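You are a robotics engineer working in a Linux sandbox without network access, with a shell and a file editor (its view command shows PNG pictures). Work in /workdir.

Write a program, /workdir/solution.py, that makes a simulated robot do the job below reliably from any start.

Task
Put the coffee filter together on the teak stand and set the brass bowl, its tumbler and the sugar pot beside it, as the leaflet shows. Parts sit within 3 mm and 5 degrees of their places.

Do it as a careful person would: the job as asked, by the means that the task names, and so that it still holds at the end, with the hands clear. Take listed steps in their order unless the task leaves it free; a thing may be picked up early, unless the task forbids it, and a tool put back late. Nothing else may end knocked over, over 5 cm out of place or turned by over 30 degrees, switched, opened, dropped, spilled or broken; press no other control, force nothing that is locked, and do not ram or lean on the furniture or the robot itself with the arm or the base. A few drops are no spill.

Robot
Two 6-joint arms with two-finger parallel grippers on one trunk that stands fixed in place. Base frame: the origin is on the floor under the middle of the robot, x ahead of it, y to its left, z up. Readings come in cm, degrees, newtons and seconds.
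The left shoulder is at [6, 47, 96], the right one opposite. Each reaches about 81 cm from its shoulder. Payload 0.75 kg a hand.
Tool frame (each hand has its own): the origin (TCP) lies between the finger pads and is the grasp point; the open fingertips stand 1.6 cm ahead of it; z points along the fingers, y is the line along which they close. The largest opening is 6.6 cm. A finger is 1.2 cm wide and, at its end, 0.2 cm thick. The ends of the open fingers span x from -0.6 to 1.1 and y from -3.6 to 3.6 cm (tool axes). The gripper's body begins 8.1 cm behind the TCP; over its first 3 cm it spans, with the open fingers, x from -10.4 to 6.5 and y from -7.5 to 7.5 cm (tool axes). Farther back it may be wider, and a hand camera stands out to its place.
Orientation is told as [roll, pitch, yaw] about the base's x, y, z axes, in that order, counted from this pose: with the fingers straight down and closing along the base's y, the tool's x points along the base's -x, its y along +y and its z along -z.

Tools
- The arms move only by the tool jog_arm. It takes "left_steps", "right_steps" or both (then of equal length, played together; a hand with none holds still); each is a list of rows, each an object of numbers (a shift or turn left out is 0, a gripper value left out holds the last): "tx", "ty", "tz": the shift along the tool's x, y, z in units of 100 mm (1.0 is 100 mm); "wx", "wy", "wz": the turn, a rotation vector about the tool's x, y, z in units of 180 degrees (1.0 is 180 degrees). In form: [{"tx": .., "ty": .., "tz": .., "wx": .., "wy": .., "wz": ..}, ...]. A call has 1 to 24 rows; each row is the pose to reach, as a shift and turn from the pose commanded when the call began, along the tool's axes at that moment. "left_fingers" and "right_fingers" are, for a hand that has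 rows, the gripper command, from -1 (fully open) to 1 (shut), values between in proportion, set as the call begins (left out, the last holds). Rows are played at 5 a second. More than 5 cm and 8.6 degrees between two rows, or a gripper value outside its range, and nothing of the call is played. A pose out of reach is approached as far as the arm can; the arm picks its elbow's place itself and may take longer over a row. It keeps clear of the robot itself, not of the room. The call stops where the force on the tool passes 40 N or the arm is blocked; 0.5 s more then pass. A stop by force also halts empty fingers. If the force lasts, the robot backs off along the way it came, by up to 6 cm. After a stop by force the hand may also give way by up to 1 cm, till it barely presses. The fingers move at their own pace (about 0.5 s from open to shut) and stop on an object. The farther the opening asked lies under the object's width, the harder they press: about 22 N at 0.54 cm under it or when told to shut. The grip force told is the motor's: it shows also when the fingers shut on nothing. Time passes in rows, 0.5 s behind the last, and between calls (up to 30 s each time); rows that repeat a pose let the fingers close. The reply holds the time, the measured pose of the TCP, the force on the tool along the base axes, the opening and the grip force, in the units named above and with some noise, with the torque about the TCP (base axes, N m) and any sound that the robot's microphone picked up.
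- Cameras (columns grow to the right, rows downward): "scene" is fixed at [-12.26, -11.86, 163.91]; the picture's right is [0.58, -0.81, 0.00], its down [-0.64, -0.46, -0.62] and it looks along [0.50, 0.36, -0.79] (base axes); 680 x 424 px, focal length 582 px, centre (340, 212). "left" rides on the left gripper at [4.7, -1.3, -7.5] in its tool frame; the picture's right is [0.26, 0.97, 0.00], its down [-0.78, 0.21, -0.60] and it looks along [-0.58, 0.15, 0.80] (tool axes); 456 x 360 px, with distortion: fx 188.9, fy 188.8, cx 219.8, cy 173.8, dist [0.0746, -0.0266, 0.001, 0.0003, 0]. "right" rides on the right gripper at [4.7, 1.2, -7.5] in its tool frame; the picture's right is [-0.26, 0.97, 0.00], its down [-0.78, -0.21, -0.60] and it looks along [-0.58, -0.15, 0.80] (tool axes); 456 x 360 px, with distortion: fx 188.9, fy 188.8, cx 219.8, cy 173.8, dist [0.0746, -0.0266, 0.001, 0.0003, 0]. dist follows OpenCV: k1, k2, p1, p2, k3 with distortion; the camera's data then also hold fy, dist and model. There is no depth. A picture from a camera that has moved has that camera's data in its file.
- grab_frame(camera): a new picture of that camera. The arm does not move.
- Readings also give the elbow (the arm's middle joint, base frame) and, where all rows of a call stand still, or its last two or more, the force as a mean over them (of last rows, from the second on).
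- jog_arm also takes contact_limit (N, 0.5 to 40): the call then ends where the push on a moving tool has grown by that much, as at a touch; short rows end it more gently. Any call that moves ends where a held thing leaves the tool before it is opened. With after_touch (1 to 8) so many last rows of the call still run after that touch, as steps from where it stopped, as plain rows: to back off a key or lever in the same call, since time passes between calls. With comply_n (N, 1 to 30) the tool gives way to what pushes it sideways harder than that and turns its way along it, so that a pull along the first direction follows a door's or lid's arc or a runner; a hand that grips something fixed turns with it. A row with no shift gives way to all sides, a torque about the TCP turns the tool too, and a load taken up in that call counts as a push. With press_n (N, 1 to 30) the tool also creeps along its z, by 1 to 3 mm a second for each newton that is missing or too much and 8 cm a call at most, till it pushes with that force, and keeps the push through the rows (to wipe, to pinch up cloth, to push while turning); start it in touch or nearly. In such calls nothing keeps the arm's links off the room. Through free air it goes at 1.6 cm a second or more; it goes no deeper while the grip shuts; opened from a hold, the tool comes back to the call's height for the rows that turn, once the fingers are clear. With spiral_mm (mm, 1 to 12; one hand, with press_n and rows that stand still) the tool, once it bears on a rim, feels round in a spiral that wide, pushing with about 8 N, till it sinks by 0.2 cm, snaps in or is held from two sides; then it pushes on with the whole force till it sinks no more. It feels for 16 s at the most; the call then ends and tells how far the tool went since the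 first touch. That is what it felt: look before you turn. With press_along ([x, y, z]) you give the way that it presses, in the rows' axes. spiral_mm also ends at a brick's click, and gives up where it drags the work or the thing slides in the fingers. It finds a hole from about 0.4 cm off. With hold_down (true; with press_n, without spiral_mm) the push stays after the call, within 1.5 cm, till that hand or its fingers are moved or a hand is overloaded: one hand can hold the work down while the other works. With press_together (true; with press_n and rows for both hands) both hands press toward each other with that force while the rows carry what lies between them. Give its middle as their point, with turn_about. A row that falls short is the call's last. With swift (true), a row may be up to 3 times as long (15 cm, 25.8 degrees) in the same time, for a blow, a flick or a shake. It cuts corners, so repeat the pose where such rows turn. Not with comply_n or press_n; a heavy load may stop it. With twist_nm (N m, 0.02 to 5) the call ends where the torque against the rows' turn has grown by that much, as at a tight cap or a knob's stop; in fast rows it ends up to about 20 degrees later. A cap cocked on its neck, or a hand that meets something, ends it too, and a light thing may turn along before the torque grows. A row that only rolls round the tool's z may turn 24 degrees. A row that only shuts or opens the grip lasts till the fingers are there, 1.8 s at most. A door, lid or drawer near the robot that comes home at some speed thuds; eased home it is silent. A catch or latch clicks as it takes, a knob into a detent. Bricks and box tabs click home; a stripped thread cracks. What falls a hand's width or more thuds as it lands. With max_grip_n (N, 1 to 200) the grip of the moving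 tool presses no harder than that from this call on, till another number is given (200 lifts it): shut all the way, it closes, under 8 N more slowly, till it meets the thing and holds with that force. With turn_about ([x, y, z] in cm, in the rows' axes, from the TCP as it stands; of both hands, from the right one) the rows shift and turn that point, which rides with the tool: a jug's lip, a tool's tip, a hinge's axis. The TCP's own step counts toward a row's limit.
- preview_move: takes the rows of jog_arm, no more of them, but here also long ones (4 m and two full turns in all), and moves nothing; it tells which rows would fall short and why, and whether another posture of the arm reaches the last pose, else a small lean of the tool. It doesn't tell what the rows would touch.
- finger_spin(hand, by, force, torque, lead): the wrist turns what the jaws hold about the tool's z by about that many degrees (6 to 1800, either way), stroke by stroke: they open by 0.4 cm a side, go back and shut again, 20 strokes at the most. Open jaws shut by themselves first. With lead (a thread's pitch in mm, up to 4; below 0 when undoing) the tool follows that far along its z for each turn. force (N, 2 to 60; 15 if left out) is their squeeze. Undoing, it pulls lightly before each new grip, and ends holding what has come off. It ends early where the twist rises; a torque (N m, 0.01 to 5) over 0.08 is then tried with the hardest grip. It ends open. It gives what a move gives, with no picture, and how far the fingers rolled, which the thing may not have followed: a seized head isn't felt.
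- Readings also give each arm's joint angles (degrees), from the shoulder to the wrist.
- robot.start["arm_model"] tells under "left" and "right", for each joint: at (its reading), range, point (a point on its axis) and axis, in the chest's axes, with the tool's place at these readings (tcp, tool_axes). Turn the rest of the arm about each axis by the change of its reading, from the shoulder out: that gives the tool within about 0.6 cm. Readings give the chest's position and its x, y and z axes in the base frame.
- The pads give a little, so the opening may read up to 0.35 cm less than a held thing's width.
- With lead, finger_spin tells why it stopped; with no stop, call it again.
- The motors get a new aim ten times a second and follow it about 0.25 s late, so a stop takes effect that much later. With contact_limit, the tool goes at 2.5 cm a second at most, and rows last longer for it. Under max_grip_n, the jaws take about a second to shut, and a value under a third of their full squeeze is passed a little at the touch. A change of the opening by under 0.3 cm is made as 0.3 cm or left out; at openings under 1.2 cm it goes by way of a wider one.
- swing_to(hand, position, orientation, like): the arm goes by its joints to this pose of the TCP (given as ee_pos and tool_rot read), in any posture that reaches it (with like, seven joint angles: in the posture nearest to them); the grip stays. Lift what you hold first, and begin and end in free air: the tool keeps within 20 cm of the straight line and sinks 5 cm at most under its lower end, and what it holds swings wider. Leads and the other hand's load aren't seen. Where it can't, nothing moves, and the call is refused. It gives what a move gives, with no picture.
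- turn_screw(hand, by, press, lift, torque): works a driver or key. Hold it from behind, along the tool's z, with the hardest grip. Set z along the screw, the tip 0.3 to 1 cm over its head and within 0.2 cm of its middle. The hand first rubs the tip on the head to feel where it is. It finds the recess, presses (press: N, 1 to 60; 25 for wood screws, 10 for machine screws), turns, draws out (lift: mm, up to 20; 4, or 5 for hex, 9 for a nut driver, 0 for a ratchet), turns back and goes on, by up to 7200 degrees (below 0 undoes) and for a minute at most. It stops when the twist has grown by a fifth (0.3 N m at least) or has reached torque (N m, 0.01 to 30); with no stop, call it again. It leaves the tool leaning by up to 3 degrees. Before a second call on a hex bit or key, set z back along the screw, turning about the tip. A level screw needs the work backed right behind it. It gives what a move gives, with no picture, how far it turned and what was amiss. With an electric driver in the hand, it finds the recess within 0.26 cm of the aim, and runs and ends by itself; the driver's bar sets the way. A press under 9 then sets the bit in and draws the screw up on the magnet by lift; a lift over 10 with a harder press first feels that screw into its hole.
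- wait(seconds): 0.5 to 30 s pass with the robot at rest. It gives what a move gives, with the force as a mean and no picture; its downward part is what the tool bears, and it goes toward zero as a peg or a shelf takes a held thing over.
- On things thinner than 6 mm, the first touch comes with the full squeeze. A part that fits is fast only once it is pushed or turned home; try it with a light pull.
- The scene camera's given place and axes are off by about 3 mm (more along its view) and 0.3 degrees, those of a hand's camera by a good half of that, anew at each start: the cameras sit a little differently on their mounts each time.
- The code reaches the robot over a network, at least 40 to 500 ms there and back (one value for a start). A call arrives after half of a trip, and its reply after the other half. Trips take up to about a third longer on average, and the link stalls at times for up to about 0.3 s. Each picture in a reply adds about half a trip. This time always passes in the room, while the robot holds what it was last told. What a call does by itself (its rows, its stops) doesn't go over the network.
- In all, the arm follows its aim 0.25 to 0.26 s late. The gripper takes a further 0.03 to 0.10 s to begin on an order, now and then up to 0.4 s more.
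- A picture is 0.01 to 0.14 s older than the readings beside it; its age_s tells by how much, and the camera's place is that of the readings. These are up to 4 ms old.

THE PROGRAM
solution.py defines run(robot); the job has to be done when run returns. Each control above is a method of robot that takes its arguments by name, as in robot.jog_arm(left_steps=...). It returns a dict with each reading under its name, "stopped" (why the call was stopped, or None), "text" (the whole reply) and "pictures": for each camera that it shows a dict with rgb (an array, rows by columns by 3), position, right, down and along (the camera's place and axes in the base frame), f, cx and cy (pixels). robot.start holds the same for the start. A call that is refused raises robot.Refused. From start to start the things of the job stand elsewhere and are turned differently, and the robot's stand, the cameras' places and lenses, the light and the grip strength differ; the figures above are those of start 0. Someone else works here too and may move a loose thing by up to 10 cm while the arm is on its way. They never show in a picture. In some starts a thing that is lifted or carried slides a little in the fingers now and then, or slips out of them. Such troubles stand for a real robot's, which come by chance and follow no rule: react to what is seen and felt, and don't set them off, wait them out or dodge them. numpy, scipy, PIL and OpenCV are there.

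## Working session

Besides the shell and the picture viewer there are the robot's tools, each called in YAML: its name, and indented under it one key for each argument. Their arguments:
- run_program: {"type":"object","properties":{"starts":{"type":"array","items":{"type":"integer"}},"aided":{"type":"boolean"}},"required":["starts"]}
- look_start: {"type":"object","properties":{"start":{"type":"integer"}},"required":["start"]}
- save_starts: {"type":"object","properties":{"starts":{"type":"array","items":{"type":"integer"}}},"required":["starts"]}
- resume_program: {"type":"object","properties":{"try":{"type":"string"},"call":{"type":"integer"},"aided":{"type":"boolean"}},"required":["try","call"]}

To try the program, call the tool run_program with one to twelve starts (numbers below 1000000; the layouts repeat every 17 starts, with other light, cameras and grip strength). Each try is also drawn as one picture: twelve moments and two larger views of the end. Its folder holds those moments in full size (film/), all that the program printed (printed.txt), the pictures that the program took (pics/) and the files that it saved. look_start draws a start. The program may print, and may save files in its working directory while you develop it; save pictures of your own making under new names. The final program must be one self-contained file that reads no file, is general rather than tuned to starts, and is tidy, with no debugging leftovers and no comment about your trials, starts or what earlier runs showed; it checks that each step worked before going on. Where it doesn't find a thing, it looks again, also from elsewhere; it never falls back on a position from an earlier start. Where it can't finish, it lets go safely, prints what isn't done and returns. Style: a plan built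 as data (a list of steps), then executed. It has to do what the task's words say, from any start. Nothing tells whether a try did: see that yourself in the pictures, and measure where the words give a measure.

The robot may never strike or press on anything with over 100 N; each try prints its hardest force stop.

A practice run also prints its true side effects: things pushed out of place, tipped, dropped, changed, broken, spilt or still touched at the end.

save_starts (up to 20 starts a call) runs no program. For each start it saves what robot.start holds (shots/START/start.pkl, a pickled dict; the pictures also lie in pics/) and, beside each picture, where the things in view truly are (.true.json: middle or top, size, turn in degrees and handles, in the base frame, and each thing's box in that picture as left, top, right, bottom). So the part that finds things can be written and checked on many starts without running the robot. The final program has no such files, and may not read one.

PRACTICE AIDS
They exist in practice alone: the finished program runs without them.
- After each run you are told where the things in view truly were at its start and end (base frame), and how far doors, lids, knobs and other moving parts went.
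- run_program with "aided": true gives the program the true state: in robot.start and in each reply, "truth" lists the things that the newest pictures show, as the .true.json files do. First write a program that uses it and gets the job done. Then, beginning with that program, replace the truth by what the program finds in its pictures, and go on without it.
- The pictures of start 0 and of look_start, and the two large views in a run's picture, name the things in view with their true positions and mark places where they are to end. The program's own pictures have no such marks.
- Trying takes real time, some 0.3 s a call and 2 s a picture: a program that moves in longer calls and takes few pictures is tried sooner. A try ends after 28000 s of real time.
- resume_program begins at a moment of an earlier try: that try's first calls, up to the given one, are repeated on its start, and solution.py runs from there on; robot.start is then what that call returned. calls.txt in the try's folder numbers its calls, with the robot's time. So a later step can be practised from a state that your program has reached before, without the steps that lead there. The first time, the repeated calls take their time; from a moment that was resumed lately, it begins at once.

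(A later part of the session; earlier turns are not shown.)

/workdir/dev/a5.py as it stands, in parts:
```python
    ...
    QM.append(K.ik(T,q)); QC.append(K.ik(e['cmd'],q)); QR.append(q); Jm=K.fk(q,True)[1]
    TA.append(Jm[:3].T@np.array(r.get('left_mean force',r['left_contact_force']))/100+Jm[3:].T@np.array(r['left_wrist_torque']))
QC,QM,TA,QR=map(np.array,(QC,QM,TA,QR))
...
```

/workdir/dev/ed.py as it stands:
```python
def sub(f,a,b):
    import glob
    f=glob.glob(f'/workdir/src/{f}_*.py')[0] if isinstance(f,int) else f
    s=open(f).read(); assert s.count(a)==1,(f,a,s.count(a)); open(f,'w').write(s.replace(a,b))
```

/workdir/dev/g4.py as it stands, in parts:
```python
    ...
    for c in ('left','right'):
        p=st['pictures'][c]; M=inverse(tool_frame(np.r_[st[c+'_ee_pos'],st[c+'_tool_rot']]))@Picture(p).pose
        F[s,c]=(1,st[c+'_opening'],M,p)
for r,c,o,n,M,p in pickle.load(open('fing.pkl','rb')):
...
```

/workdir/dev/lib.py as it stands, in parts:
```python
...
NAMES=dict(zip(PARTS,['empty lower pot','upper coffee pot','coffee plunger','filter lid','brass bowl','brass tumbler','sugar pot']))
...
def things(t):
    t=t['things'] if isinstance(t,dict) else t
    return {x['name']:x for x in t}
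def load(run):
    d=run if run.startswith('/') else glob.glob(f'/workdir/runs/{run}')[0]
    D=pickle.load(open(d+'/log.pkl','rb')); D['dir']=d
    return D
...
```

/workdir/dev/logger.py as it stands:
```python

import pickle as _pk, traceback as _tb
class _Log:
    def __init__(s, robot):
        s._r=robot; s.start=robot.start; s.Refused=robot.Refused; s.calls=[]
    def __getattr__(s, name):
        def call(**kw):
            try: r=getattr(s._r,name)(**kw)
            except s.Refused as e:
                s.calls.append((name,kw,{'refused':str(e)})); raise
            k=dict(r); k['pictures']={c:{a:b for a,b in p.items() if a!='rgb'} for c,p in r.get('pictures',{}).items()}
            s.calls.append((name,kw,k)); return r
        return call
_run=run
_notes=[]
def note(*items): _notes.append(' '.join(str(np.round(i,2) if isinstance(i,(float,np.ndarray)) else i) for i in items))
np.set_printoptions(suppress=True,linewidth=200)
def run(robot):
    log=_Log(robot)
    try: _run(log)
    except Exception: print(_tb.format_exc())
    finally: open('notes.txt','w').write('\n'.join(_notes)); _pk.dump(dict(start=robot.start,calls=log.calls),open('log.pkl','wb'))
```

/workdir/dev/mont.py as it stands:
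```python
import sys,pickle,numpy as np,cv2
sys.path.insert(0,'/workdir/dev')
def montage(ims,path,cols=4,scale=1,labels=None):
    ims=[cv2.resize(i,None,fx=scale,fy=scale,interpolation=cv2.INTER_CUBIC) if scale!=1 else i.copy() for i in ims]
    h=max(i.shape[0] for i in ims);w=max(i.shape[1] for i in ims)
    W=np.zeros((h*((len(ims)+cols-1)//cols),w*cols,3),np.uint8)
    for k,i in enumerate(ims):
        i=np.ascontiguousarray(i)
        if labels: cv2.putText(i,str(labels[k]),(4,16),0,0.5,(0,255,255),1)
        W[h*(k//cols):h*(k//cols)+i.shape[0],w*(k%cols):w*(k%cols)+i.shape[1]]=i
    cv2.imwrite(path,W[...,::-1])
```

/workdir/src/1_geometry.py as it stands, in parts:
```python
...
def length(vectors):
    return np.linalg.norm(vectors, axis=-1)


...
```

View /workdir/runs/015_start11/film.png

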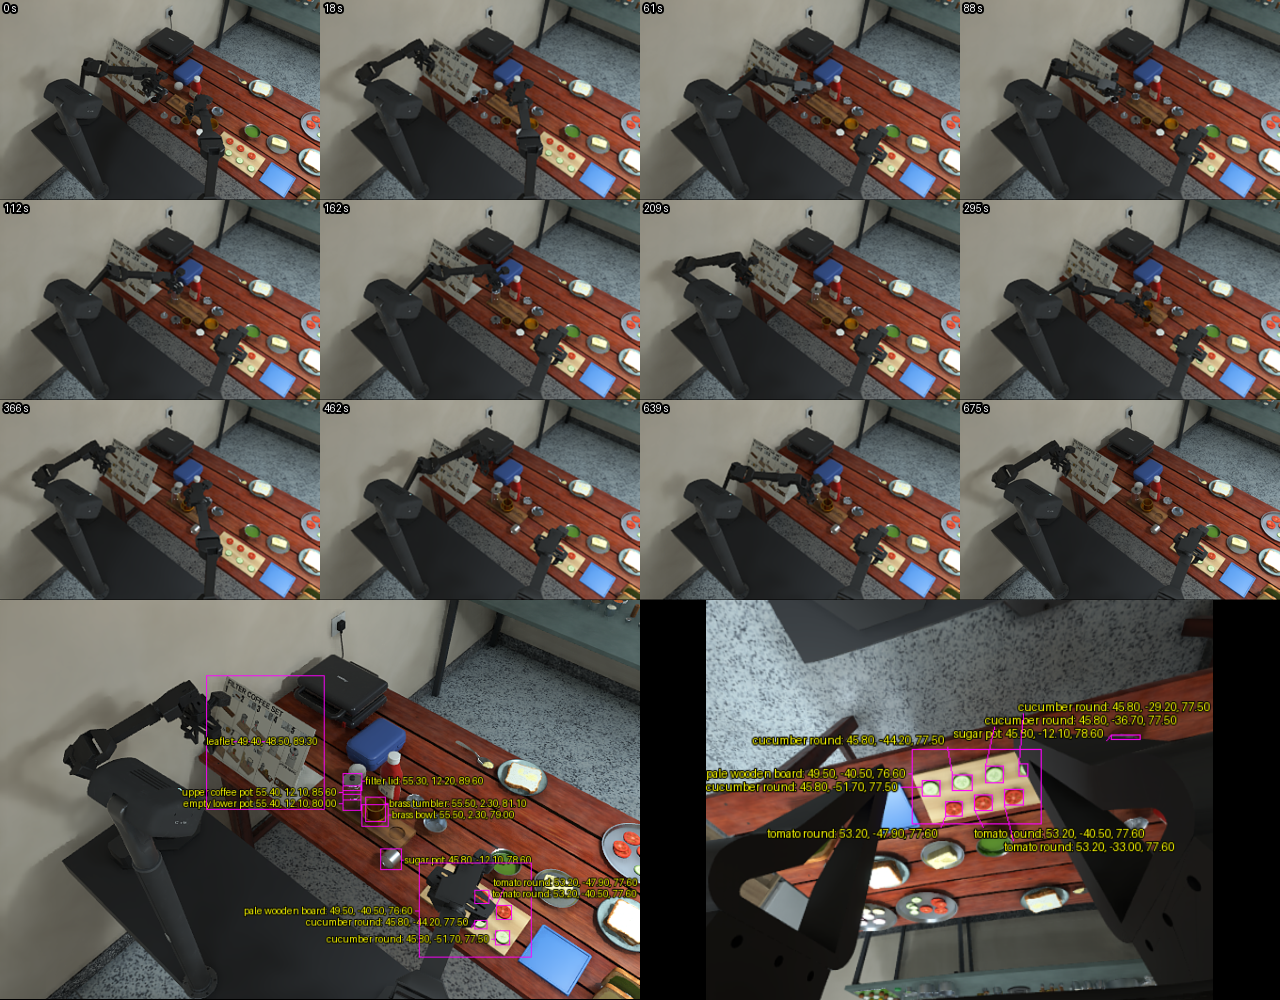

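run_program:
  starts: [101,102,103,104,105,106,107,108,109,110,111,112]
  aided: true

```text
start 101: the program ran to its end; ended at 555 s after 269 calls; force stops 0; side effects: none; picture: runs/016_start101/film.png
truly, at the start (base frame, cm): empty lower pot middle [53.7, 22.5, 79.0], turned -85.0 degrees; upper coffee pot middle [44.0, 20.8, 79.6], turned -90.0 degrees; coffee plunger middle [45.4, 12.7, 78.0], turned -86.0 degrees; filter lid middle [40.2, 3.2, 77.3], turned -172.0 degrees; brass bowl middle [55.9, -17.8, 78.0], turned -89.0 degrees; brass tumbler middle [42.1, -10.1, 79.7], turned -103.0 degrees; sugar pot middle [42.2, -18.9, 78.1], turned 73.0 degrees; cucumber round middle [45.8, -29.2, 77.5], turned 52.0 degrees; cucumber round middle [45.8, -36.7, 77.5], turned 115.0 degrees; tomato ketchup bottle flip lid middle [67.5, 5.0, 96.0], turned to -0.0 degrees (shut 0.0, open 150.0); teak coffee stand middle [55.5, 2.3, 76.9], turned -90.0 degrees; tomato round middle [53.2, -33.0, 77.6], turned 134.0 degrees
truly, at the end (base frame, cm): empty lower pot middle [55.2, 11.9, 80.0], turned -135.0 degrees; upper coffee pot middle [55.2, 11.9, 85.6], turned -121.0 degrees; filter lid middle [55.2, 12.0, 89.6], turned -164.0 degrees; brass bowl middle [55.5, 2.4, 79.0], turned -86.0 degrees; brass tumbler middle [55.4, 2.3, 81.1], turned -65.0 degrees; sugar pot middle [55.4, -7.1, 79.1], turned 95.0 degrees; leaflet middle [49.4, 48.5, 89.3], turned -90.0 degrees; cucumber round middle [45.8, -44.2, 77.5], turned -11.0 degrees; cucumber round middle [45.8, -36.7, 77.5], turned 115.0 degrees; cucumber round middle [45.8, -51.7, 77.5], turned 139.0 degrees; cucumber round middle [45.8, -29.2, 77.5], turned 52.0 degrees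; pale wooden board middle [49.5, -40.5, 76.6], turned -90.0 degrees; tomato round middle [53.2, -40.5, 77.6], turned 6.0 degrees; tomato round middle [53.2, -47.9, 77.6], turned -83.0 degrees; tomato round middle [53.2, -33.0, 77.6], turned 134.0 degrees
truly, parts that move: tomato ketchup bottle flip lid turns from 0 (shut) to 150 (open) degrees: -0 at the start, -0 to -0 on the way, -0 at the end; dial turns from 0 (shut) to 355 (open) degrees: 0 at the start, 0 to 0 on the way, 0 at the end; lunch box lid turns from 0 (shut) to 105 (open) degrees: -0 at the start, -0 to -0 on the way, -0 at the end
Setback: the brass tumbler does not sit right
All parts are in their places.

start 102: the program ran to its end; ended at 354 s after 232 calls; force stops 0; side effects: none; picture: runs/016_start102/film.png
truly, at the start (base frame, cm): empty lower pot middle [49.4, 37.9, 79.0], turned -92.0 degrees; upper coffee pot middle [37.2, 35.2, 79.6], turned -159.0 degrees; coffee plunger middle [38.7, 25.5, 78.0], turned -96.0 degrees; filter lid middle [39.0, 18.1, 77.3], turned -90.0 degrees; brass bowl middle [50.3, -3.6, 78.0], turned -90.0 degrees; brass tumbler middle [36.7, 10.1, 79.7], turned -91.0 degrees; sugar pot middle [36.8, -0.6, 78.1], turned 114.0 degrees; tomato ketchup bottle flip lid middle [62.5, 20.0, 96.0], turned to -0.0 degrees (shut 0.0, open 150.0); dial middle [61.0, 33.0, 80.8], turned to 0.0 degrees (shut 0.0, open 355.0); cucumber round middle [40.8, -14.3, 77.5], turned 52.0 degrees; kitchen timer middle [61.0, 33.0, 77.7], turned 90.0 degrees; tomato ketchup bottle middle [62.5, 20.0, 85.8], turned 82.0 degrees; cucumber round middle [40.8, -21.8, 77.5], turned 115.0 degrees; teak coffee stand middle [50.5, 17.3, 76.9], turned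 -90.0 degrees; tomato round middle [48.2, -18.0, 77.6], turned 134.0 degrees; leaflet middle [44.4, 63.5, 89.3], turned -90.0 degrees
truly, at the end (base frame, cm): empty lower pot middle [50.5, 26.9, 80.0], turned -125.0 degrees; upper coffee pot middle [50.5, 26.9, 85.6], turned -173.0 degrees; filter lid middle [50.5, 26.8, 89.6], turned -42.0 degrees; brass bowl middle [50.5, 17.2, 79.0], turned -7.0 degrees; brass tumbler middle [50.5, 17.1, 81.1], turned -116.0 degrees; sugar pot middle [50.4, 7.7, 79.1], turned 130.0 degrees; cucumber round middle [40.8, -36.8, 77.5], turned 139.0 degrees; leaflet middle [44.4, 63.5, 89.3], turned -90.0 degrees; cucumber round middle [40.8, -29.2, 77.5], turned -11.0 degrees; tomato round middle [48.2, -33.0, 77.6], turned -83.0 degrees; cucumber round middle [40.8, -21.8, 77.5], turned 115.0 degrees; pale wooden board middle [44.5, -25.5, 76.6], turned -90.0 degrees; tomato round middle [48.2, -25.5, 77.6], turned 6.0 degrees
truly, parts that move: tomato ketchup bottle flip lid turns from 0 (shut) to 150 (open) degrees: -0 at the start, -0 to -0 on the way, -0 at the end; dial turns from 0 (shut) to 355 (open) degrees: 0 at the start, 0 to 0 on the way, 0 at the end; lunch box lid turns from 0 (shut) to 105 (open) degrees: -0 at the start, -0 to -0 on the way, -0 at the end
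Setback: the brass tumbler does not sit right
All parts are in their places.

start 103: the program ran to its end; ended at 374 s after 221 calls; force stops 0; side effects: none; picture: runs/016_start103/film.png
truly, at the start (base frame, cm): empty lower pot middle [50.0, 36.9, 79.0], turned -80.0 degrees; upper coffee pot middle [37.0, 36.0, 79.6], turned 112.0 degrees; coffee plunger middle [36.0, 27.1, 78.0], turned -99.0 degrees; filter lid middle [38.1, 16.8, 77.3], turned -103.0 degrees; brass bowl middle [50.3, -4.1, 78.0], turned 93.0 degrees; brass tumbler middle [35.9, 7.8, 79.7], turned -91.0 degrees; sugar pot middle [37.2, -0.6, 78.1], turned 15.0 degrees; cucumber round middle [40.8, -14.2, 77.5], turned 52.0 degrees; tomato round middle [48.2, -18.0, 77.6], turned 134.0 degrees; cucumber round middle [40.8, -21.7, 77.5], turned 115.0 degrees; teak coffee stand middle [50.5, 17.3, 76.9], turned -90.0 degrees; small steel dip bowl middle [61.2, 0.0, 77.8], turned 90.0 degrees; tomato ketchup bottle flip lid middle [62.5, 20.0, 96.0], turned to -0.0 degrees (shut 0.0, open 150.0); pale wooden board middle [44.5, -25.5, 76.6], turned -90.0 degrees; tomato round middle [48.2, -25.5, 77.6], turned 6.0 degrees; cucumber round middle [40.8, -29.2, 77.5], turned -11.0 degrees
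truly, at the end (base frame, cm): filter lid middle [50.3, 26.9, 89.6], turned -104.0 degrees; brass bowl middle [50.4, 17.3, 79.0], turned -173.0 degrees; brass tumbler middle [50.4, 17.3, 81.1], turned -113.0 degrees; sugar pot middle [50.4, 7.7, 79.1], turned 31.0 degrees; cucumber round middle [40.8, -36.8, 77.5], turned 139.0 degrees; leaflet middle [44.3, 63.5, 89.3], turned -90.0 degrees; cucumber round middle [40.8, -29.2, 77.5], turned -11.0 degrees; tomato round middle [48.2, -32.9, 77.6], turned -83.0 degrees; cucumber round middle [40.8, -21.7, 77.5], turned 115.0 degrees; pale wooden board middle [44.5, -25.5, 76.6], turned -90.0 degrees; tomato round middle [48.2, -25.5, 77.6], turned 6.0 degrees
truly, parts that move: tomato ketchup bottle flip lid turns from 0 (shut) to 150 (open) degrees: -0 at the start, -0 to -0 on the way, -0 at the end; dial turns from 0 (shut) to 355 (open) degrees: 0 at the start, 0 to 0 on the way, 0 at the end; lunch box lid turns from 0 (shut) to 105 (open) degrees: -0 at the start, -0 to -0 on the way, -0 at the end
Setback: the lower pot is not where it was
All parts are in their places.

start 104: the program ran to its end; ended at 339 s after 211 calls; force stops 0; side effects: none; picture: runs/016_start104/film.png
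truly, at the start (base frame, cm): empty lower pot middle [47.0, 36.3, 79.0], turned -94.0 degrees; upper coffee pot middle [39.0, 35.8, 79.6], turned -90.0 degrees; coffee plunger middle [37.7, 27.5, 78.0], turned -72.0 degrees; filter lid middle [32.6, 17.5, 77.3], turned -122.0 degrees; brass bowl middle [48.9, -4.1, 78.0], turned -80.0 degrees; brass tumbler middle [36.9, 6.8, 79.7], turned -6.0 degrees; sugar pot middle [37.1, -1.8, 78.1], turned -24.0 degrees; cucumber round middle [40.8, -14.3, 77.5], turned 52.0 degrees; cucumber round middle [40.8, -21.8, 77.5], turned 115.0 degrees; tomato round middle [48.2, -18.0, 77.6], turned 134.0 degrees; leaflet middle [44.4, 63.5, 89.3], turned -90.0 degrees; tomato ketchup bottle flip lid middle [62.5, 20.0, 96.0], turned to -0.0 degrees (shut 0.0, open 150.0); dial middle [61.0, 33.0, 80.8], turned to 0.0 degrees (shut 0.0, open 355.0); pale wooden board middle [44.5, -25.5, 76.6], turned -90.0 degrees; tomato round middle [48.2, -25.5, 77.6], turned 6.0 degrees; small steel dip bowl middle [61.2, 0.0, 77.8], turned 90.0 degrees
truly, at the end (base frame, cm): empty lower pot middle [50.4, 27.0, 80.0], turned 166.0 degrees; upper coffee pot middle [50.4, 27.1, 85.6], turned -136.0 degrees; filter lid middle [50.4, 27.0, 89.6], turned -109.0 degrees; brass bowl middle [50.4, 17.3, 79.0], turned -5.0 degrees; brass tumbler middle [50.5, 17.2, 81.1], turned -27.0 degrees; sugar pot middle [50.4, 7.7, 79.1], turned -8.0 degrees; cucumber round middle [40.8, -36.8, 77.5], turned 139.0 degrees; cucumber round middle [40.8, -29.2, 77.5], turned -11.0 degrees; leaflet middle [44.4, 63.5, 89.3], turned -90.0 degrees; tomato round middle [48.2, -33.0, 77.6], turned -83.0 degrees; cucumber round middle [40.8, -21.8, 77.5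], turned 115.0 degrees; pale wooden board middle [44.5, -25.5, 76.6], turned -90.0 degrees; tomato round middle [48.2, -25.5, 77.6], turned 6.0 degrees
truly, parts that move: tomato ketchup bottle flip lid turns from 0 (shut) to 150 (open) degrees: -0 at the start, -0 to -0 on the way, -0 at the end; dial turns from 0 (shut) to 355 (open) degrees: 0 at the start, 0 to 0 on the way, 0 at the end; lunch box lid turns from 0 (shut) to 105 (open) degrees: -0 at the start, -0 to -0 on the way, -0 at the end
All parts are in their places.

start 105: the program ran to its end; ended at 336 s after 191 calls; force stops 0; side effects: none; picture: runs/016_start105/film.png
truly, at the start (base frame, cm): empty lower pot middle [50.2, 36.7, 79.0], turned -81.0 degrees; upper coffee pot middle [39.0, 35.8, 79.6], turned -90.0 degrees; coffee plunger middle [36.8, 26.0, 78.0], turned -170.0 degrees; filter lid middle [39.0, 18.1, 77.3], turned -90.0 degrees; brass bowl middle [50.0, -2.7, 78.0], turned -90.0 degrees; brass tumbler middle [37.0, 9.7, 79.7], turned -80.0 degrees; sugar pot middle [39.4, 0.4, 78.1], turned 96.0 degrees; tomato ketchup bottle flip lid middle [62.5, 20.0, 96.0], turned to -0.0 degrees (shut 0.0, open 150.0); cucumber round middle [40.8, -14.2, 77.5], turned 52.0 degrees; teak coffee stand middle [50.5, 17.3, 76.9], turned -90.0 degrees; cucumber round middle [40.8, -21.7, 77.5], turned 115.0 degrees; tomato ketchup bottle middle [62.5, 20.0, 85.8], turned 82.0 degrees; tomato round middle [48.2, -18.0, 77.6], turned 134.0 degrees; dial middle [61.0, 33.0, 80.8], turned to 0.0 degrees (shut 0.0, open 355.0); pale wooden board middle [44.5, -25.5, 76.6], turned -90.0 degrees; cucumber round middle [40.8, -29.2, 77.5], turned -11.0 degrees
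truly, at the end (base frame, cm): empty lower pot middle [50.4, 26.9, 80.0], turned -119.0 degrees; upper coffee pot middle [50.4, 26.9, 85.6], turned -136.0 degrees; filter lid middle [50.4, 26.8, 89.6], turned -68.0 degrees; brass bowl middle [50.3, 17.4, 79.0], turned -17.0 degrees; brass tumbler middle [50.4, 17.3, 81.1], turned -104.0 degrees; sugar pot middle [50.3, 7.8, 79.1], turned 120.0 degrees; cucumber round middle [40.8, -36.8, 77.5], turned 139.0 degrees; cucumber round middle [40.8, -29.2, 77.5], turned -11.0 degrees; leaflet middle [44.3, 63.5, 89.3], turned -90.0 degrees; tomato round middle [48.2, -32.9, 77.6], turned -83.0 degrees; cucumber round middle [40.8, -21.7, 77.5], turned 115.0 degrees; pale wooden board middle [44.5, -25.5, 76.6], turned -90.0 degrees; tomato round middle [48.2, -25.5, 77.6], turned 6.0 degrees
truly, parts that move: tomato ketchup bottle flip lid turns from 0 (shut) to 150 (open) degrees: -0 at the start, -0 to -0 on the way, -0 at the end; dial turns from 0 (shut) to 355 (open) degrees: 0 at the start, 0 to 0 on the way, 0 at the end; lunch box lid turns from 0 (shut) to 105 (open) degrees: -0 at the start, -0 to -0 on the way, -0 at the end
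All parts are in their places.

start 106: the program ran to its end; ended at 312 s after 201 calls; force stops 0; side effects: none; picture: runs/016_start106/film.png
truly, at the start (base frame, cm): empty lower pot middle [45.0, 21.9, 79.0], turned -83.0 degrees; upper coffee pot middle [30.2, 22.6, 79.6], turned -13.0 degrees; coffee plunger middle [29.7, 12.5, 78.0], turned 10.0 degrees; filter lid middle [33.2, 1.2, 77.3], turned -85.0 degrees; brass bowl middle [45.0, -17.7, 78.0], turned -90.0 degrees; brass tumbler middle [33.6, -8.0, 79.7], turned -96.0 degrees; sugar pot middle [32.6, -18.4, 78.1], turned -46.0 degrees; tomato ketchup bottle flip lid middle [57.5, 5.0, 96.0], turned to -0.0 degrees (shut 0.0, open 150.0); cucumber round middle [35.8, -29.2, 77.5], turned 52.0 degrees; teak coffee stand middle [45.5, 2.3, 76.9], turned -90.0 degrees; tomato ketchup bottle middle [57.5, 5.0, 85.8], turned 82.0 degrees; tomato round middle [43.2, -33.0, 77.6], turned 134.0 degrees; cucumber round middle [35.8, -36.7, 77.5], turned 115.0 degrees; dial middle [56.0, 18.0, 80.8], turned to 0.0 degrees (shut 0.0, open 355.0); small steel dip bowl middle [56.2, -15.0, 77.8], turned 90.0 degrees; kitchen timer middle [56.0, 18.0, 77.7], turned 90.0 degrees
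truly, at the end (base frame, cm): empty lower pot middle [45.4, 11.9, 80.0], turned -131.0 degrees; upper coffee pot middle [45.3, 11.9, 85.6], turned -60.0 degrees; filter lid middle [45.4, 11.9, 89.6], turned -96.0 degrees; brass bowl middle [45.5, 2.4, 79.0], turned -97.0 degrees; brass tumbler middle [45.5, 2.3, 81.1], turned -130.0 degrees; sugar pot middle [45.4, -7.3, 79.1], turned -28.0 degrees; leaflet middle [39.5, 48.7, 89.3], turned -89.0 degrees; cucumber round middle [35.8, -44.2, 77.5], turned -11.0 degrees; cucumber round middle [35.8, -36.7, 77.5], turned 115.0 degrees; cucumber round middle [35.8, -51.8, 77.5], turned 139.0 degrees; pale wooden board middle [39.5, -40.5, 76.6], turned -90.0 degrees; cucumber round middle [35.8, -29.2, 77.5], turned 52.0 degrees; tomato round middle [43.2, -40.5, 77.6], turned 6.0 degrees; tomato round middle [43.2, -48.0, 77.6], turned -83.0 degrees; tomato round middle [43.2, -33.0, 77.6], turned 134.0 degrees
truly, parts that move: tomato ketchup bottle flip lid turns from 0 (shut) to 150 (open) degrees: -0 at the start, -0 to -0 on the way, -0 at the end; dial turns from 0 (shut) to 355 (open) degrees: 0 at the start, 0 to 0 on the way, 0 at the end; lunch box lid turns from 0 (shut) to 105 (open) degrees: -0 at the start, -0 to -0 on the way, -0 at the end
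All parts are in their places.

start 107: the program ran to its end; ended at 463 s after 236 calls; force stops 0; side effects: none; picture: runs/016_start107/film.png
truly, at the start (base frame, cm): empty lower pot middle [48.9, 36.2, 79.0], turned -89.0 degrees; upper coffee pot middle [38.3, 35.9, 79.6], turned 3.0 degrees; coffee plunger middle [36.5, 26.5, 78.0], turned 169.0 degrees; filter lid middle [36.4, 18.7, 77.3], turned -93.0 degrees; brass bowl middle [50.0, -2.7, 78.0], turned -90.0 degrees; brass tumbler middle [36.7, 7.1, 79.7], turned -77.0 degrees; sugar pot middle [37.4, -2.6, 78.1], turned -17.0 degrees; cucumber round middle [40.8, -14.3, 77.5], turned 52.0 degrees; cucumber round middle [40.8, -21.8, 77.5], turned 115.0 degrees; tomato round middle [48.2, -18.0, 77.6], turned 134.0 degrees; pale wooden board middle [44.5, -25.5, 76.6], turned -90.0 degrees; tomato ketchup bottle flip lid middle [62.5, 20.0, 96.0], turned to -0.0 degrees (shut 0.0, open 150.0); tomato round middle [48.2, -25.5, 77.6], turned 6.0 degrees; cucumber round middle [40.8, -29.2, 77.5], turned -11.0 degrees; small steel dip bowl middle [61.2, 0.0, 77.8], turned 90.0 degrees; dial middle [61.0, 33.0, 80.8], turned to 0.0 degrees (shut 0.0, open 355.0)
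truly, at the end (base frame, cm): empty lower pot middle [50.5, 26.8, 80.0], turned -119.0 degrees; upper coffee pot middle [50.5, 26.7, 85.6], turned -43.0 degrees; filter lid middle [50.6, 26.8, 89.6], turned -114.0 degrees; brass bowl middle [50.5, 17.2, 79.0], turned -8.0 degrees; brass tumbler middle [50.5, 17.2, 81.1], turned -99.0 degrees; sugar pot middle [50.4, 7.6, 79.1], turned -1.0 degrees; cucumber round middle [40.8, -36.8, 77.5], turned 139.0 degrees; cucumber round middle [40.8, -29.2, 77.5], turned -11.0 degrees; leaflet middle [44.4, 63.5, 89.3], turned -90.0 degrees; tomato round middle [48.2, -33.0, 77.6], turned -83.0 degrees; cucumber round middle [40.8, -21.8, 77.5], turned 115.0 degrees; pale wooden board middle [44.5, -25.5, 76.6], turned -90.0 degrees; tomato round middle [48.2, -25.5, 77.6], turned 6.0 degrees
truly, parts that move: tomato ketchup bottle flip lid turns from 0 (shut) to 150 (open) degrees: -0 at the start, -0 to -0 on the way, -0 at the end; dial turns from 0 (shut) to 355 (open) degrees: 0 at the start, 0 to 0 on the way, 0 at the end; lunch box lid turns from 0 (shut) to 105 (open) degrees: -0 at the start, -0 to -0 on the way, -0 at the end
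Setback: the plunger is not where it was
All parts are in their places.

start 108: the program ran to its end; ended at 318 s after 205 calls; force stops 0; side effects: none; picture: runs/016_start108/film.png
truly, at the start (base frame, cm): empty lower pot middle [44.5, 20.8, 79.0], turned -90.0 degrees; upper coffee pot middle [34.1, 20.3, 79.6], turned -86.0 degrees; coffee plunger middle [32.4, 11.0, 78.0], turned -99.0 degrees; filter lid middle [31.8, 1.2, 77.3], turned -98.0 degrees; brass bowl middle [45.2, -18.3, 78.0], turned -90.0 degrees; brass tumbler middle [31.7, -8.8, 79.7], turned -87.0 degrees; sugar pot middle [31.2, -20.6, 78.1], turned -76.0 degrees; tomato ketchup bottle flip lid middle [57.5, 5.0, 96.0], turned to -0.0 degrees (shut 0.0, open 150.0); teak coffee stand middle [45.5, 2.3, 76.9], turned -90.0 degrees; tomato ketchup bottle middle [57.5, 5.0, 85.8], turned 82.0 degrees; dial middle [56.0, 18.0, 80.8], turned to 0.0 degrees (shut 0.0, open 355.0); cucumber round middle [35.8, -29.3, 77.5], turned 52.0 degrees; kitchen timer middle [56.0, 18.0, 77.7], turned 90.0 degrees; tomato round middle [43.2, -33.0, 77.6], turned 134.0 degrees; small steel dip bowl middle [56.2, -15.0, 77.8], turned 90.0 degrees; cucumber round middle [35.8, -36.8, 77.5], turned 115.0 degrees
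truly, at the end (base frame, cm): empty lower pot middle [45.4, 11.9, 80.0], turned -136.0 degrees; upper coffee pot middle [45.4, 12.0, 85.6], turned -132.0 degrees; filter lid middle [45.4, 12.0, 89.6], turned -109.0 degrees; brass bowl middle [45.5, 2.3, 79.0], turned -94.0 degrees; brass tumbler middle [45.5, 2.3, 81.1], turned -112.0 degrees; sugar pot middle [45.5, -7.2, 79.1], turned -48.0 degrees; leaflet middle [39.4, 48.5, 89.3], turned -90.0 degrees; cucumber round middle [35.8, -44.2, 77.5], turned -11.0 degrees; cucumber round middle [35.8, -36.8, 77.5], turned 115.0 degrees; cucumber round middle [35.8, -51.8, 77.5], turned 139.0 degrees; pale wooden board middle [39.5, -40.5, 76.6], turned -90.0 degrees; cucumber round middle [35.8, -29.3, 77.5], turned 52.0 degrees; tomato round middle [43.2, -40.5, 77.6], turned 6.0 degrees; tomato round middle [43.2, -48.0, 77.6], turned -83.0 degrees; tomato round middle [43.2, -33.0, 77.6], turned 134.0 degrees; steel bowl of green chutney middle [57.2, -40.0, 78.2], turned 90.0 degrees
truly, parts that move: tomato ketchup bottle flip lid turns from 0 (shut) to 150 (open) degrees: -0 at the start, -0 to -0 on the way, -0 at the end; dial turns from 0 (shut) to 355 (open) degrees: 0 at the start, 0 to 0 on the way, 0 at the end; lunch box lid turns from 0 (shut) to 105 (open) degrees: -0 at the start, -0 to -0 on the way, -0 at the end
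All parts are in their places.

start 109: the program ran to its end; ended at 282 s after 151 calls; force stops 6, the hardest at 44 N; side effects: cf dabara is still touched; picture: runs/016_start109/film.png
truly, at the start (base frame, cm): empty lower pot middle [43.3, 22.5, 79.0], turned -170.0 degrees; upper coffee pot middle [34.0, 20.8, 79.6], turned -90.0 degrees; coffee plunger middle [33.0, 13.3, 78.0], turned -4.0 degrees; filter lid middle [33.6, 3.7, 77.3], turned -83.0 degrees; brass bowl middle [45.7, -18.2, 78.0], turned -93.0 degrees; brass tumbler middle [34.5, -7.3, 79.7], turned -82.0 degrees; sugar pot middle [32.7, -15.9, 78.1], turned 88.0 degrees; tomato ketchup bottle flip lid middle [57.5, 5.0, 96.0], turned to -0.0 degrees (shut 0.0, open 150.0); teak coffee stand middle [45.5, 2.3, 76.9], turned -90.0 degrees; cucumber round middle [35.8, -29.2, 77.5], turned 52.0 degrees; dial middle [56.0, 18.0, 80.8], turned to 0.0 degrees (shut 0.0, open 355.0); tomato ketchup bottle middle [57.5, 5.0, 85.8], turned 82.0 degrees; kitchen timer middle [56.0, 18.0, 77.7], turned 90.0 degrees; tomato round middle [43.2, -33.0, 77.6], turned 134.0 degrees; cucumber round middle [35.8, -36.7, 77.5], turned 115.0 degrees; small steel dip bowl middle [56.2, -15.0, 77.8], turned 90.0 degrees
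truly, at the end (base frame, cm): empty lower pot middle [45.7, 25.6, 80.0], turned 141.0 degrees; upper coffee pot middle [45.8, 25.6, 85.6], turned -129.0 degrees; filter lid middle [45.7, 25.6, 89.6], turned -77.0 degrees; brass bowl middle [44.2, -20.2, 79.7], turned -54.0 degrees; brass tumbler middle [34.5, -7.3, 79.7], turned -82.0 degrees; sugar pot middle [32.7, -15.9, 78.1], turned 88.0 degrees; cucumber round middle [35.8, -29.2, 77.5], turned 52.0 degrees; tomato round middle [43.2, -33.0, 77.6], turned 134.0 degrees; small steel dip bowl middle [56.2, -15.0, 77.8], turned 90.0 degrees; cucumber round middle [35.8, -36.7, 77.5], turned 115.0 degrees; tomato round middle [43.2, -40.5, 77.6], turned 6.0 degrees; pale wooden board middle [39.5, -40.5, 76.6], turned -90.0 degrees; tiny steel salt bowl middle [59.8, -4.5, 77.4], turned 90.0 degrees; tomato ketchup bottle middle [57.5, 5.0, 85.8], turned 82.0 degrees; tomato round middle [43.2, -48.0, 77.6], turned -83.0 degrees; tomato ketchup bottle flip lid middle [57.5, 5.0, 96.0], turned to -0.0 degrees (shut 0.0, open 150.0)
truly, parts that move: tomato ketchup bottle flip lid turns from 0 (shut) to 150 (open) degrees: -0 at the start, -0 to -0 on the way, -0 at the end; dial turns from 0 (shut) to 355 (open) degrees: 0 at the start, 0 to 0 on the way, 0 at the end; lunch box lid turns from 0 (shut) to 105 (open) degrees: -0 at the start, -0 to -0 on the way, -0 at the end
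Setback: the brass bowl is not seen in the hand
Setback: the right arm was stopped: stopped in row 13 (right hand): the force on the tool passed its limit at 40 N (the readings are from after the stop); the commanded pose is now the measured one
Setback: the right arm was stopped: stopped in row 12 (right hand): the force on the tool passed its limit at 40 N (the readings are from after the stop); the commanded pose is now the measured one
Setback: the right arm was stopped: stopped in row 6 (right hand): the force on the tool passed its limit at 40 N (the readings are from after the stop); the commanded pose is now the measured one
Setback: the right arm was stopped: stopped in row 12 (right hand): the force on the tool passed its limit at 40 N (the readings are from after the stop); the commanded pose is now the measured one
Setback: the right arm was stopped: stopped in row 11 (right hand): the force on the tool passed its limit at 44 N (the readings are from after the stop); the commanded pose is now the measured one
The hand could not be drawn clear: the right arm was stopped: stopped in row 12 (right hand): the force on the tool passed its limit at 40 N (the readings are from after the stop); the commanded pose is now the measured one
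Not done: brass bowl, brass tumbler, sugar pot

start 110: the program ran to its end; ended at 435 s after 193 calls; force stops 0; side effects: none; picture: runs/016_start110/film.png
truly, at the start (base frame, cm): empty lower pot middle [47.1, 31.8, 79.0], turned -94.0 degrees; upper coffee pot middle [34.0, 30.8, 79.6], turned -90.0 degrees; coffee plunger middle [30.5, 22.8, 78.0], turned -33.0 degrees; filter lid middle [33.4, 11.4, 77.3], turned -71.0 degrees; brass bowl middle [45.0, -7.7, 78.0], turned -90.0 degrees; brass tumbler middle [33.8, 0.8, 79.7], turned -84.0 degrees; sugar pot middle [34.7, -7.8, 78.1], turned -156.0 degrees; cucumber round middle [35.8, -19.3, 77.5], turned 52.0 degrees; tomato ketchup bottle flip lid middle [57.5, 15.0, 96.0], turned to -0.0 degrees (shut 0.0, open 150.0); teak coffee stand middle [45.5, 12.3, 76.9], turned -90.0 degrees; tomato round middle [43.2, -23.0, 77.6], turned 134.0 degrees; small steel dip bowl middle [56.2, -5.0, 77.8], turned 90.0 degrees; cucumber round middle [35.8, -26.8, 77.5], turned 115.0 degrees; tomato ketchup bottle middle [57.5, 15.0, 85.8], turned 82.0 degrees; dial middle [56.0, 28.0, 80.8], turned to 0.0 degrees (shut 0.0, open 355.0); tiny steel salt bowl middle [59.8, 5.5, 77.4], turned 90.0 degrees
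truly, at the end (base frame, cm): empty lower pot middle [45.5, 21.9, 80.0], turned -136.0 degrees; upper coffee pot middle [45.5, 21.9, 85.6], turned -133.0 degrees; filter lid middle [45.5, 21.9, 89.6], turned -91.0 degrees; brass bowl middle [45.6, 12.3, 79.0], turned -63.0 degrees; brass tumbler middle [41.7, 2.1, 81.5], turned -80.0 degrees; sugar pot middle [34.7, -7.8, 78.1], turned -156.0 degrees; leaflet middle [39.4, 58.5, 89.3], turned -90.0 degrees; cucumber round middle [35.8, -41.8, 77.5], turned 139.0 degrees; cucumber round middle [35.8, -34.2, 77.5], turned -11.0 degrees; tomato round middle [43.2, -38.0, 77.6], turned -83.0 degrees; cucumber round middle [35.8, -26.8, 77.5], turned 115.0 degrees; pale wooden board middle [39.5, -30.5, 76.6], turned -90.0 degrees; tomato round middle [43.2, -30.5, 77.6], turned 6.0 degrees; cucumber round middle [35.8, -19.3, 77.5], turned 52.0 degrees; tomato round middle [43.2, -23.0, 77.6], turned 134.0 degrees; tomato ketchup bottle flip lid middle [57.5, 15.0, 96.0], turned to -0.0 degrees (shut 0.0, open 150.0)
truly, parts that move: tomato ketchup bottle flip lid turns from 0 (shut) to 150 (open) degrees: -0 at the start, -0 to -0 on the way, -0 at the end; dial turns from 0 (shut) to 355 (open) degrees: 0 at the start, 0 to 0 on the way, 0 at the end; lunch box lid turns from 0 (shut) to 105 (open) degrees: -0 at the start, -0 to -0 on the way, -0 at the end
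Setback: the brass tumbler is not properly in the hand
Setback: the brass tumbler is not where it was
Setback: the brass tumbler is not where it was
Setback: the brass tumbler is not where it was
Setback: the brass tumbler is not where it was
Setback: the brass tumbler is not where it was
Not done: brass tumbler, sugar pot

start 111: the program ran to its end; ended at 678 s after 244 calls; force stops 0; side effects: none; picture: runs/016_start111/film.png
truly, at the start (base frame, cm): empty lower pot middle [44.5, 30.8, 79.0], turned -90.0 degrees; upper coffee pot middle [30.5, 31.7, 79.6], turned 30.0 degrees; coffee plunger middle [33.1, 21.7, 78.0], turned -99.0 degrees; filter lid middle [31.9, 11.7, 77.3], turned -95.0 degrees; brass bowl middle [45.4, -9.3, 78.0], turned 90.0 degrees; brass tumbler middle [32.6, 1.3, 79.7], turned -83.0 degrees; sugar pot middle [32.2, -11.5, 78.1], turned -175.0 degrees; tomato ketchup bottle flip lid middle [57.5, 15.0, 96.0], turned to -0.0 degrees (shut 0.0, open 150.0); cucumber round middle [35.8, -19.3, 77.5], turned 52.0 degrees; teak coffee stand middle [45.5, 12.3, 76.9], turned -90.0 degrees; tomato round middle [43.2, -23.0, 77.6], turned 134.0 degrees; tomato ketchup bottle middle [57.5, 15.0, 85.8], turned 82.0 degrees; small steel dip bowl middle [56.2, -5.0, 77.8], turned 90.0 degrees; dial middle [56.0, 28.0, 80.8], turned to 0.0 degrees (shut 0.0, open 355.0); cucumber round middle [35.8, -26.8, 77.5], turned 115.0 degrees; kitchen timer middle [56.0, 28.0, 77.7], turned 90.0 degrees
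truly, at the end (base frame, cm): empty lower pot middle [45.4, 21.9, 80.0], turned -136.0 degrees; upper coffee pot middle [35.5, 32.3, 78.9], turned 89.0 degrees; coffee plunger middle [33.1, 21.7, 78.0], turned -99.0 degrees; filter lid middle [31.9, 11.7, 77.3], turned -95.0 degrees; brass bowl middle [45.4, -9.3, 78.0], turned 90.0 degrees; brass tumbler middle [32.6, 1.3, 79.7], turned -83.0 degrees; sugar pot middle [32.2, -11.5, 78.1], turned -175.0 degrees; leaflet middle [39.4, 58.5, 89.3], turned -90.0 degrees; cucumber round middle [35.8, -41.8, 77.5], turned 139.0 degrees; cucumber round middle [35.8, -34.2, 77.5], turned -11.0 degrees; tomato round middle [43.2, -38.0, 77.6], turned -83.0 degrees; cucumber round middle [35.8, -26.8, 77.5], turned 115.0 degrees; pale wooden board middle [39.5, -30.5, 76.6], turned -90.0 degrees; tomato round middle [43.2, -30.5, 77.6], turned 6.0 degrees; cucumber round middle [35.8, -19.3, 77.5], turned 52.0 degrees; tomato round middle [43.2, -23.0, 77.6], turned 134.0 degrees
truly, parts that move: tomato ketchup bottle flip lid turns from 0 (shut) to 150 (open) degrees: -0 at the start, -0 to -0 on the way, -0 at the end; dial turns from 0 (shut) to 355 (open) degrees: 0 at the start, 0 to 0 on the way, 0 at the end; lunch box lid turns from 0 (shut) to 105 (open) degrees: -0 at the start, -0 to -0 on the way, -0 at the end
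Setback: the lower pot is not seen in the hand
Setback: the left arm was stopped: stopped in row 8 (left hand): the held thing left the tool; the commanded pose is now the measured one
Setback: the upper pot is not to be seen
Setback: the upper pot is not to be seen
Setback: the upper pot is not to be seen
Setback: the upper pot is not to be seen
Setback: the upper pot is not to be seen
Not done: upper pot, plunger, lid, brass bowl, brass tumbler, sugar pot

start 112: the program ran to its end; ended at 334 s after 200 calls; force stops 0; side effects: none; picture: runs/016_start112/film.png
truly, at the start (base frame, cm): empty lower pot middle [50.9, 37.4, 79.0], turned -115.0 degrees; upper coffee pot middle [36.7, 35.3, 79.6], turned 149.0 degrees; coffee plunger middle [36.3, 25.8, 78.0], turned -97.0 degrees; filter lid middle [36.6, 17.7, 77.3], turned 92.0 degrees; brass bowl middle [50.0, -2.7, 78.0], turned -90.0 degrees; brass tumbler middle [36.3, 9.7, 79.7], turned -89.0 degrees; sugar pot middle [35.2, -1.0, 78.1], turned 73.0 degrees; cucumber round middle [40.8, -14.2, 77.5], turned 52.0 degrees; tomato ketchup bottle flip lid middle [62.5, 20.0, 96.0], turned to -0.0 degrees (shut 0.0, open 150.0); dial middle [61.0, 33.0, 80.8], turned to 0.0 degrees (shut 0.0, open 355.0); cucumber round middle [40.8, -21.7, 77.5], turned 115.0 degrees; tomato round middle [48.2, -18.0, 77.6], turned 134.0 degrees; kitchen timer middle [61.0, 33.0, 77.7], turned 90.0 degrees; tomato ketchup bottle middle [62.5, 20.0, 85.8], turned 82.0 degrees; teak coffee stand middle [50.5, 17.3, 76.9], turned -90.0 degrees; leaflet middle [44.3, 63.5, 89.3], turned -90.0 degrees
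truly, at the end (base frame, cm): empty lower pot middle [50.3, 26.9, 80.0], turned -149.0 degrees; upper coffee pot middle [50.4, 26.9, 85.6], turned 105.0 degrees; filter lid middle [50.4, 26.8, 89.6], turned 121.0 degrees; brass bowl middle [50.4, 17.3, 79.0], turned -6.0 degrees; brass tumbler middle [50.5, 17.3, 81.1], turned -114.0 degrees; sugar pot middle [50.3, 7.7, 79.1], turned 91.0 degrees; cucumber round middle [40.8, -36.8, 77.5], turned 139.0 degrees; leaflet middle [44.3, 63.5, 89.3], turned -90.0 degrees; tomato round middle [48.2, -32.9, 77.6], turned -83.0 degrees; cucumber round middle [40.8, -21.7, 77.5], turned 115.0 degrees; pale wooden board middle [44.5, -25.5, 76.6], turned -90.0 degrees; tomato round middle [48.2, -25.5, 77.6], turned 6.0 degrees
truly, parts that move: tomato ketchup bottle flip lid turns from 0 (shut) to 150 (open) degrees: -0 at the start, -0 to -0 on the way, -0 at the end; dial turns from 0 (shut) to 355 (open) degrees: 0 at the start, 0 to 0 on the way, 0 at the end; lunch box lid turns from 0 (shut) to 105 (open) degrees: -0 at the start, -0 to -0 on the way, -0 at the end
All parts are in their places.
```

```bash
cd /workdir/dev; export OMP_NUM_THREADS=1 OPENBLAS_NUM_THREADS=1; python - <<'E'
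from ed import sub
sub('logger.py',"def note(*items): _notes.append(' '.join(","def note(*items): _notes.append(f'{len(_LOG[0].calls)} '+' '.join(")
sub('logger.py',"_notes=[]","_notes=[]; _LOG=[]")
sub('logger.py',"    log=_Log(robot)\n","    log=_Log(robot); _LOG.append(log)\n")
E
cat > ev.py <<'E'
"""python ev.py RUN [from to]: per call: arm pose, opening and true changes"""
from lib import *
D=load(sys.argv[1]); lo,hi=(map(int,sys.argv[2:4]) if len(sys.argv)>2 else (0,0))
last={k:v for k,v in things(D['start']['truth']).items()}
short=lambda k:k.split()[-1] if 'pot' not in k else k.split()[-2 if 'empty' in k else 0]
for i,(n,kw,r) in enumerate(D['calls'],1):
    ch=[]
    for k,v in things(r.get('truth') or []).items():
        if 'round' in k: continue
        if k in last and (length(np.subtract(v['centre'],last[k]['centre']))>.15 or abs(v.get('tilt',0)-last[k].get('tilt',0))>2):
            if lo<=i<=hi or k not in NAMES.values(): ch.append(f"{short(k)}{v['centre']}t{v.get('tilt')}y{v['yaw']:.0f}")
            last[k]=v
        last.setdefault(k,v)
    s=kw.get('hand') or kw.get('camera') or ('left' if 'left_steps' in kw else 'right')
    if lo<=i<=hi or ch:
        print(i,n[:4],s[0],*([r[s+'_ee_pos'],np.round(r[s+'_tool_rot']).astype(int),r[s+'_opening'],'F%.0f'%length(r[s+'_contact_force'])] if s+'_ee_pos' in r else []),*ch,(r.get('stopped') or '')[:60])
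E
python ev.py 016_start109 104 128; grep -A8 "grasp brass bowl" ../runs/016_start109/notes.txt | cut -c1-140; for s in 101 102 103 104 105 106 107 108 110 111 112; do echo == $s; python ev.py 016_start$s; done
```

```text
104 jog_ l [45.62, 12.38, 92.83] [  2 -14   9] 1.66 F3 lid[45.5, 11.9, 91.0]t0y-77 
105 grab l 
106 jog_ l [45.48, 12.41, 92.75] [  3 -14   8] 1.66 F7 lid[45.3, 11.9, 90.9]t0y-77 
107 jog_ l [45.54, 12.34, 93.0] [  2 -14   9] 1.66 F8 lid[45.4, 11.8, 91.1]t0y-77 
108 jog_ l [45.62, 12.35, 92.86] [  2 -14   8] 1.66 F15 
109 jog_ l [45.54, 12.37, 92.77] [  2 -14   8] 1.66 F10 lid[45.4, 11.9, 90.9]t0y-77 
110 jog_ l [45.5, 12.5, 92.8] [  3 -14   8] 1.66 F5 
111 jog_ l [45.49, 12.49, 92.94] [  3 -14   9] 1.66 F11 lid[45.3, 12.0, 91.1]t0y-77 
112 jog_ l [45.53, 12.39, 91.65] [  2 -14   8] 1.66 F2 lid[45.3, 11.9, 89.8]t0y-77 
113 grab l 
114 jog_ l [45.58, 12.45, 91.58] [  3 -14   8] 2.66 F4 lid[45.3, 11.9, 89.6]t0y-77 
115 jog_ l [45.51, 12.42, 93.26] [  3 -14   9] 2.66 F6 
116 grab l 
117 jog_ l [24.06, 26.3, 109.65] [ 2  1 -2] 2.66 F9 
118 jog_ l [23.65, 40.94, 110.15] [ 1  1 -2] 2.66 F7 
119 jog_ r [23.6, -28.32, 109.35] [ 0  0 -1] 6.6 F8 
120 jog_ r [43.66, -22.45, 84.98] [ 21   5 -35] 6.6 F5 
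121 grab r 
122 jog_ r [43.61, -21.62, 82.54] [ 21   5 -35] 6.6 F4 
123 grab r 
124 jog_ r [43.58, -21.52, 82.42] [ 21   5 -35] 3.9 F6 
125 jog_ r [43.4, -21.66, 82.39] [ 20   5 -35] 3.9 F5 
126 jog_ r [43.45, -21.63, 82.44] [ 20   5 -35] 3.9 F5 
127 jog_ r [43.75, -21.6, 79.78] [ 21   5 -35] 3.9 F4 
128 jog_ r [43.41, -21.61, 79.61] [ 20   5 -35] 3.9 F7 
133 jog_ r [45.4, -1.89, 85.64] [ 21   5 -31] 0.36 F16 stand[45.9, 16.0, 76.9]t0y-89 leaflet[39.1, 50.9, 89.3]t0y-89 
grasp brass bowl 0.53 right [ 44.86 -20.71  79.59  20.     5.   -34.11]
sight brass bowl teak  0.70/37 brass 0.72/184 [ 46.56 -16.87  76.01] 0.64
sight brass bowl teak  0.71/38 brass 0.73/175 [ 46.54 -16.88  76.02] 0.02
at grasp 0.08
load brass 0.57/142 teak  0.63/21 [ 46.21 -17.18  77.75] 0.65 [-0.14  2.4   4.7 ] 0.52
load brass 0.22/133 teak  0.18/94 [48.27  2.7  81.98] 1.36 [-0.14  2.4   4.7 ] 0.36
SETBACK the brass bowl is not seen in the hand
SETBACK the right arm was stopped: stopped in row 13 (right hand): the force on the tool passed its limit at 40 N (the readings are from aft
SETBACK the right arm was stopped: stopped in row 12 (right hand): the force on the tool passed its limit at 40 N (the readings are from aft
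== 101
== 102
== 103
== 104
== 105
== 106
== 107
== 108
== 110
== 111
== 112
```

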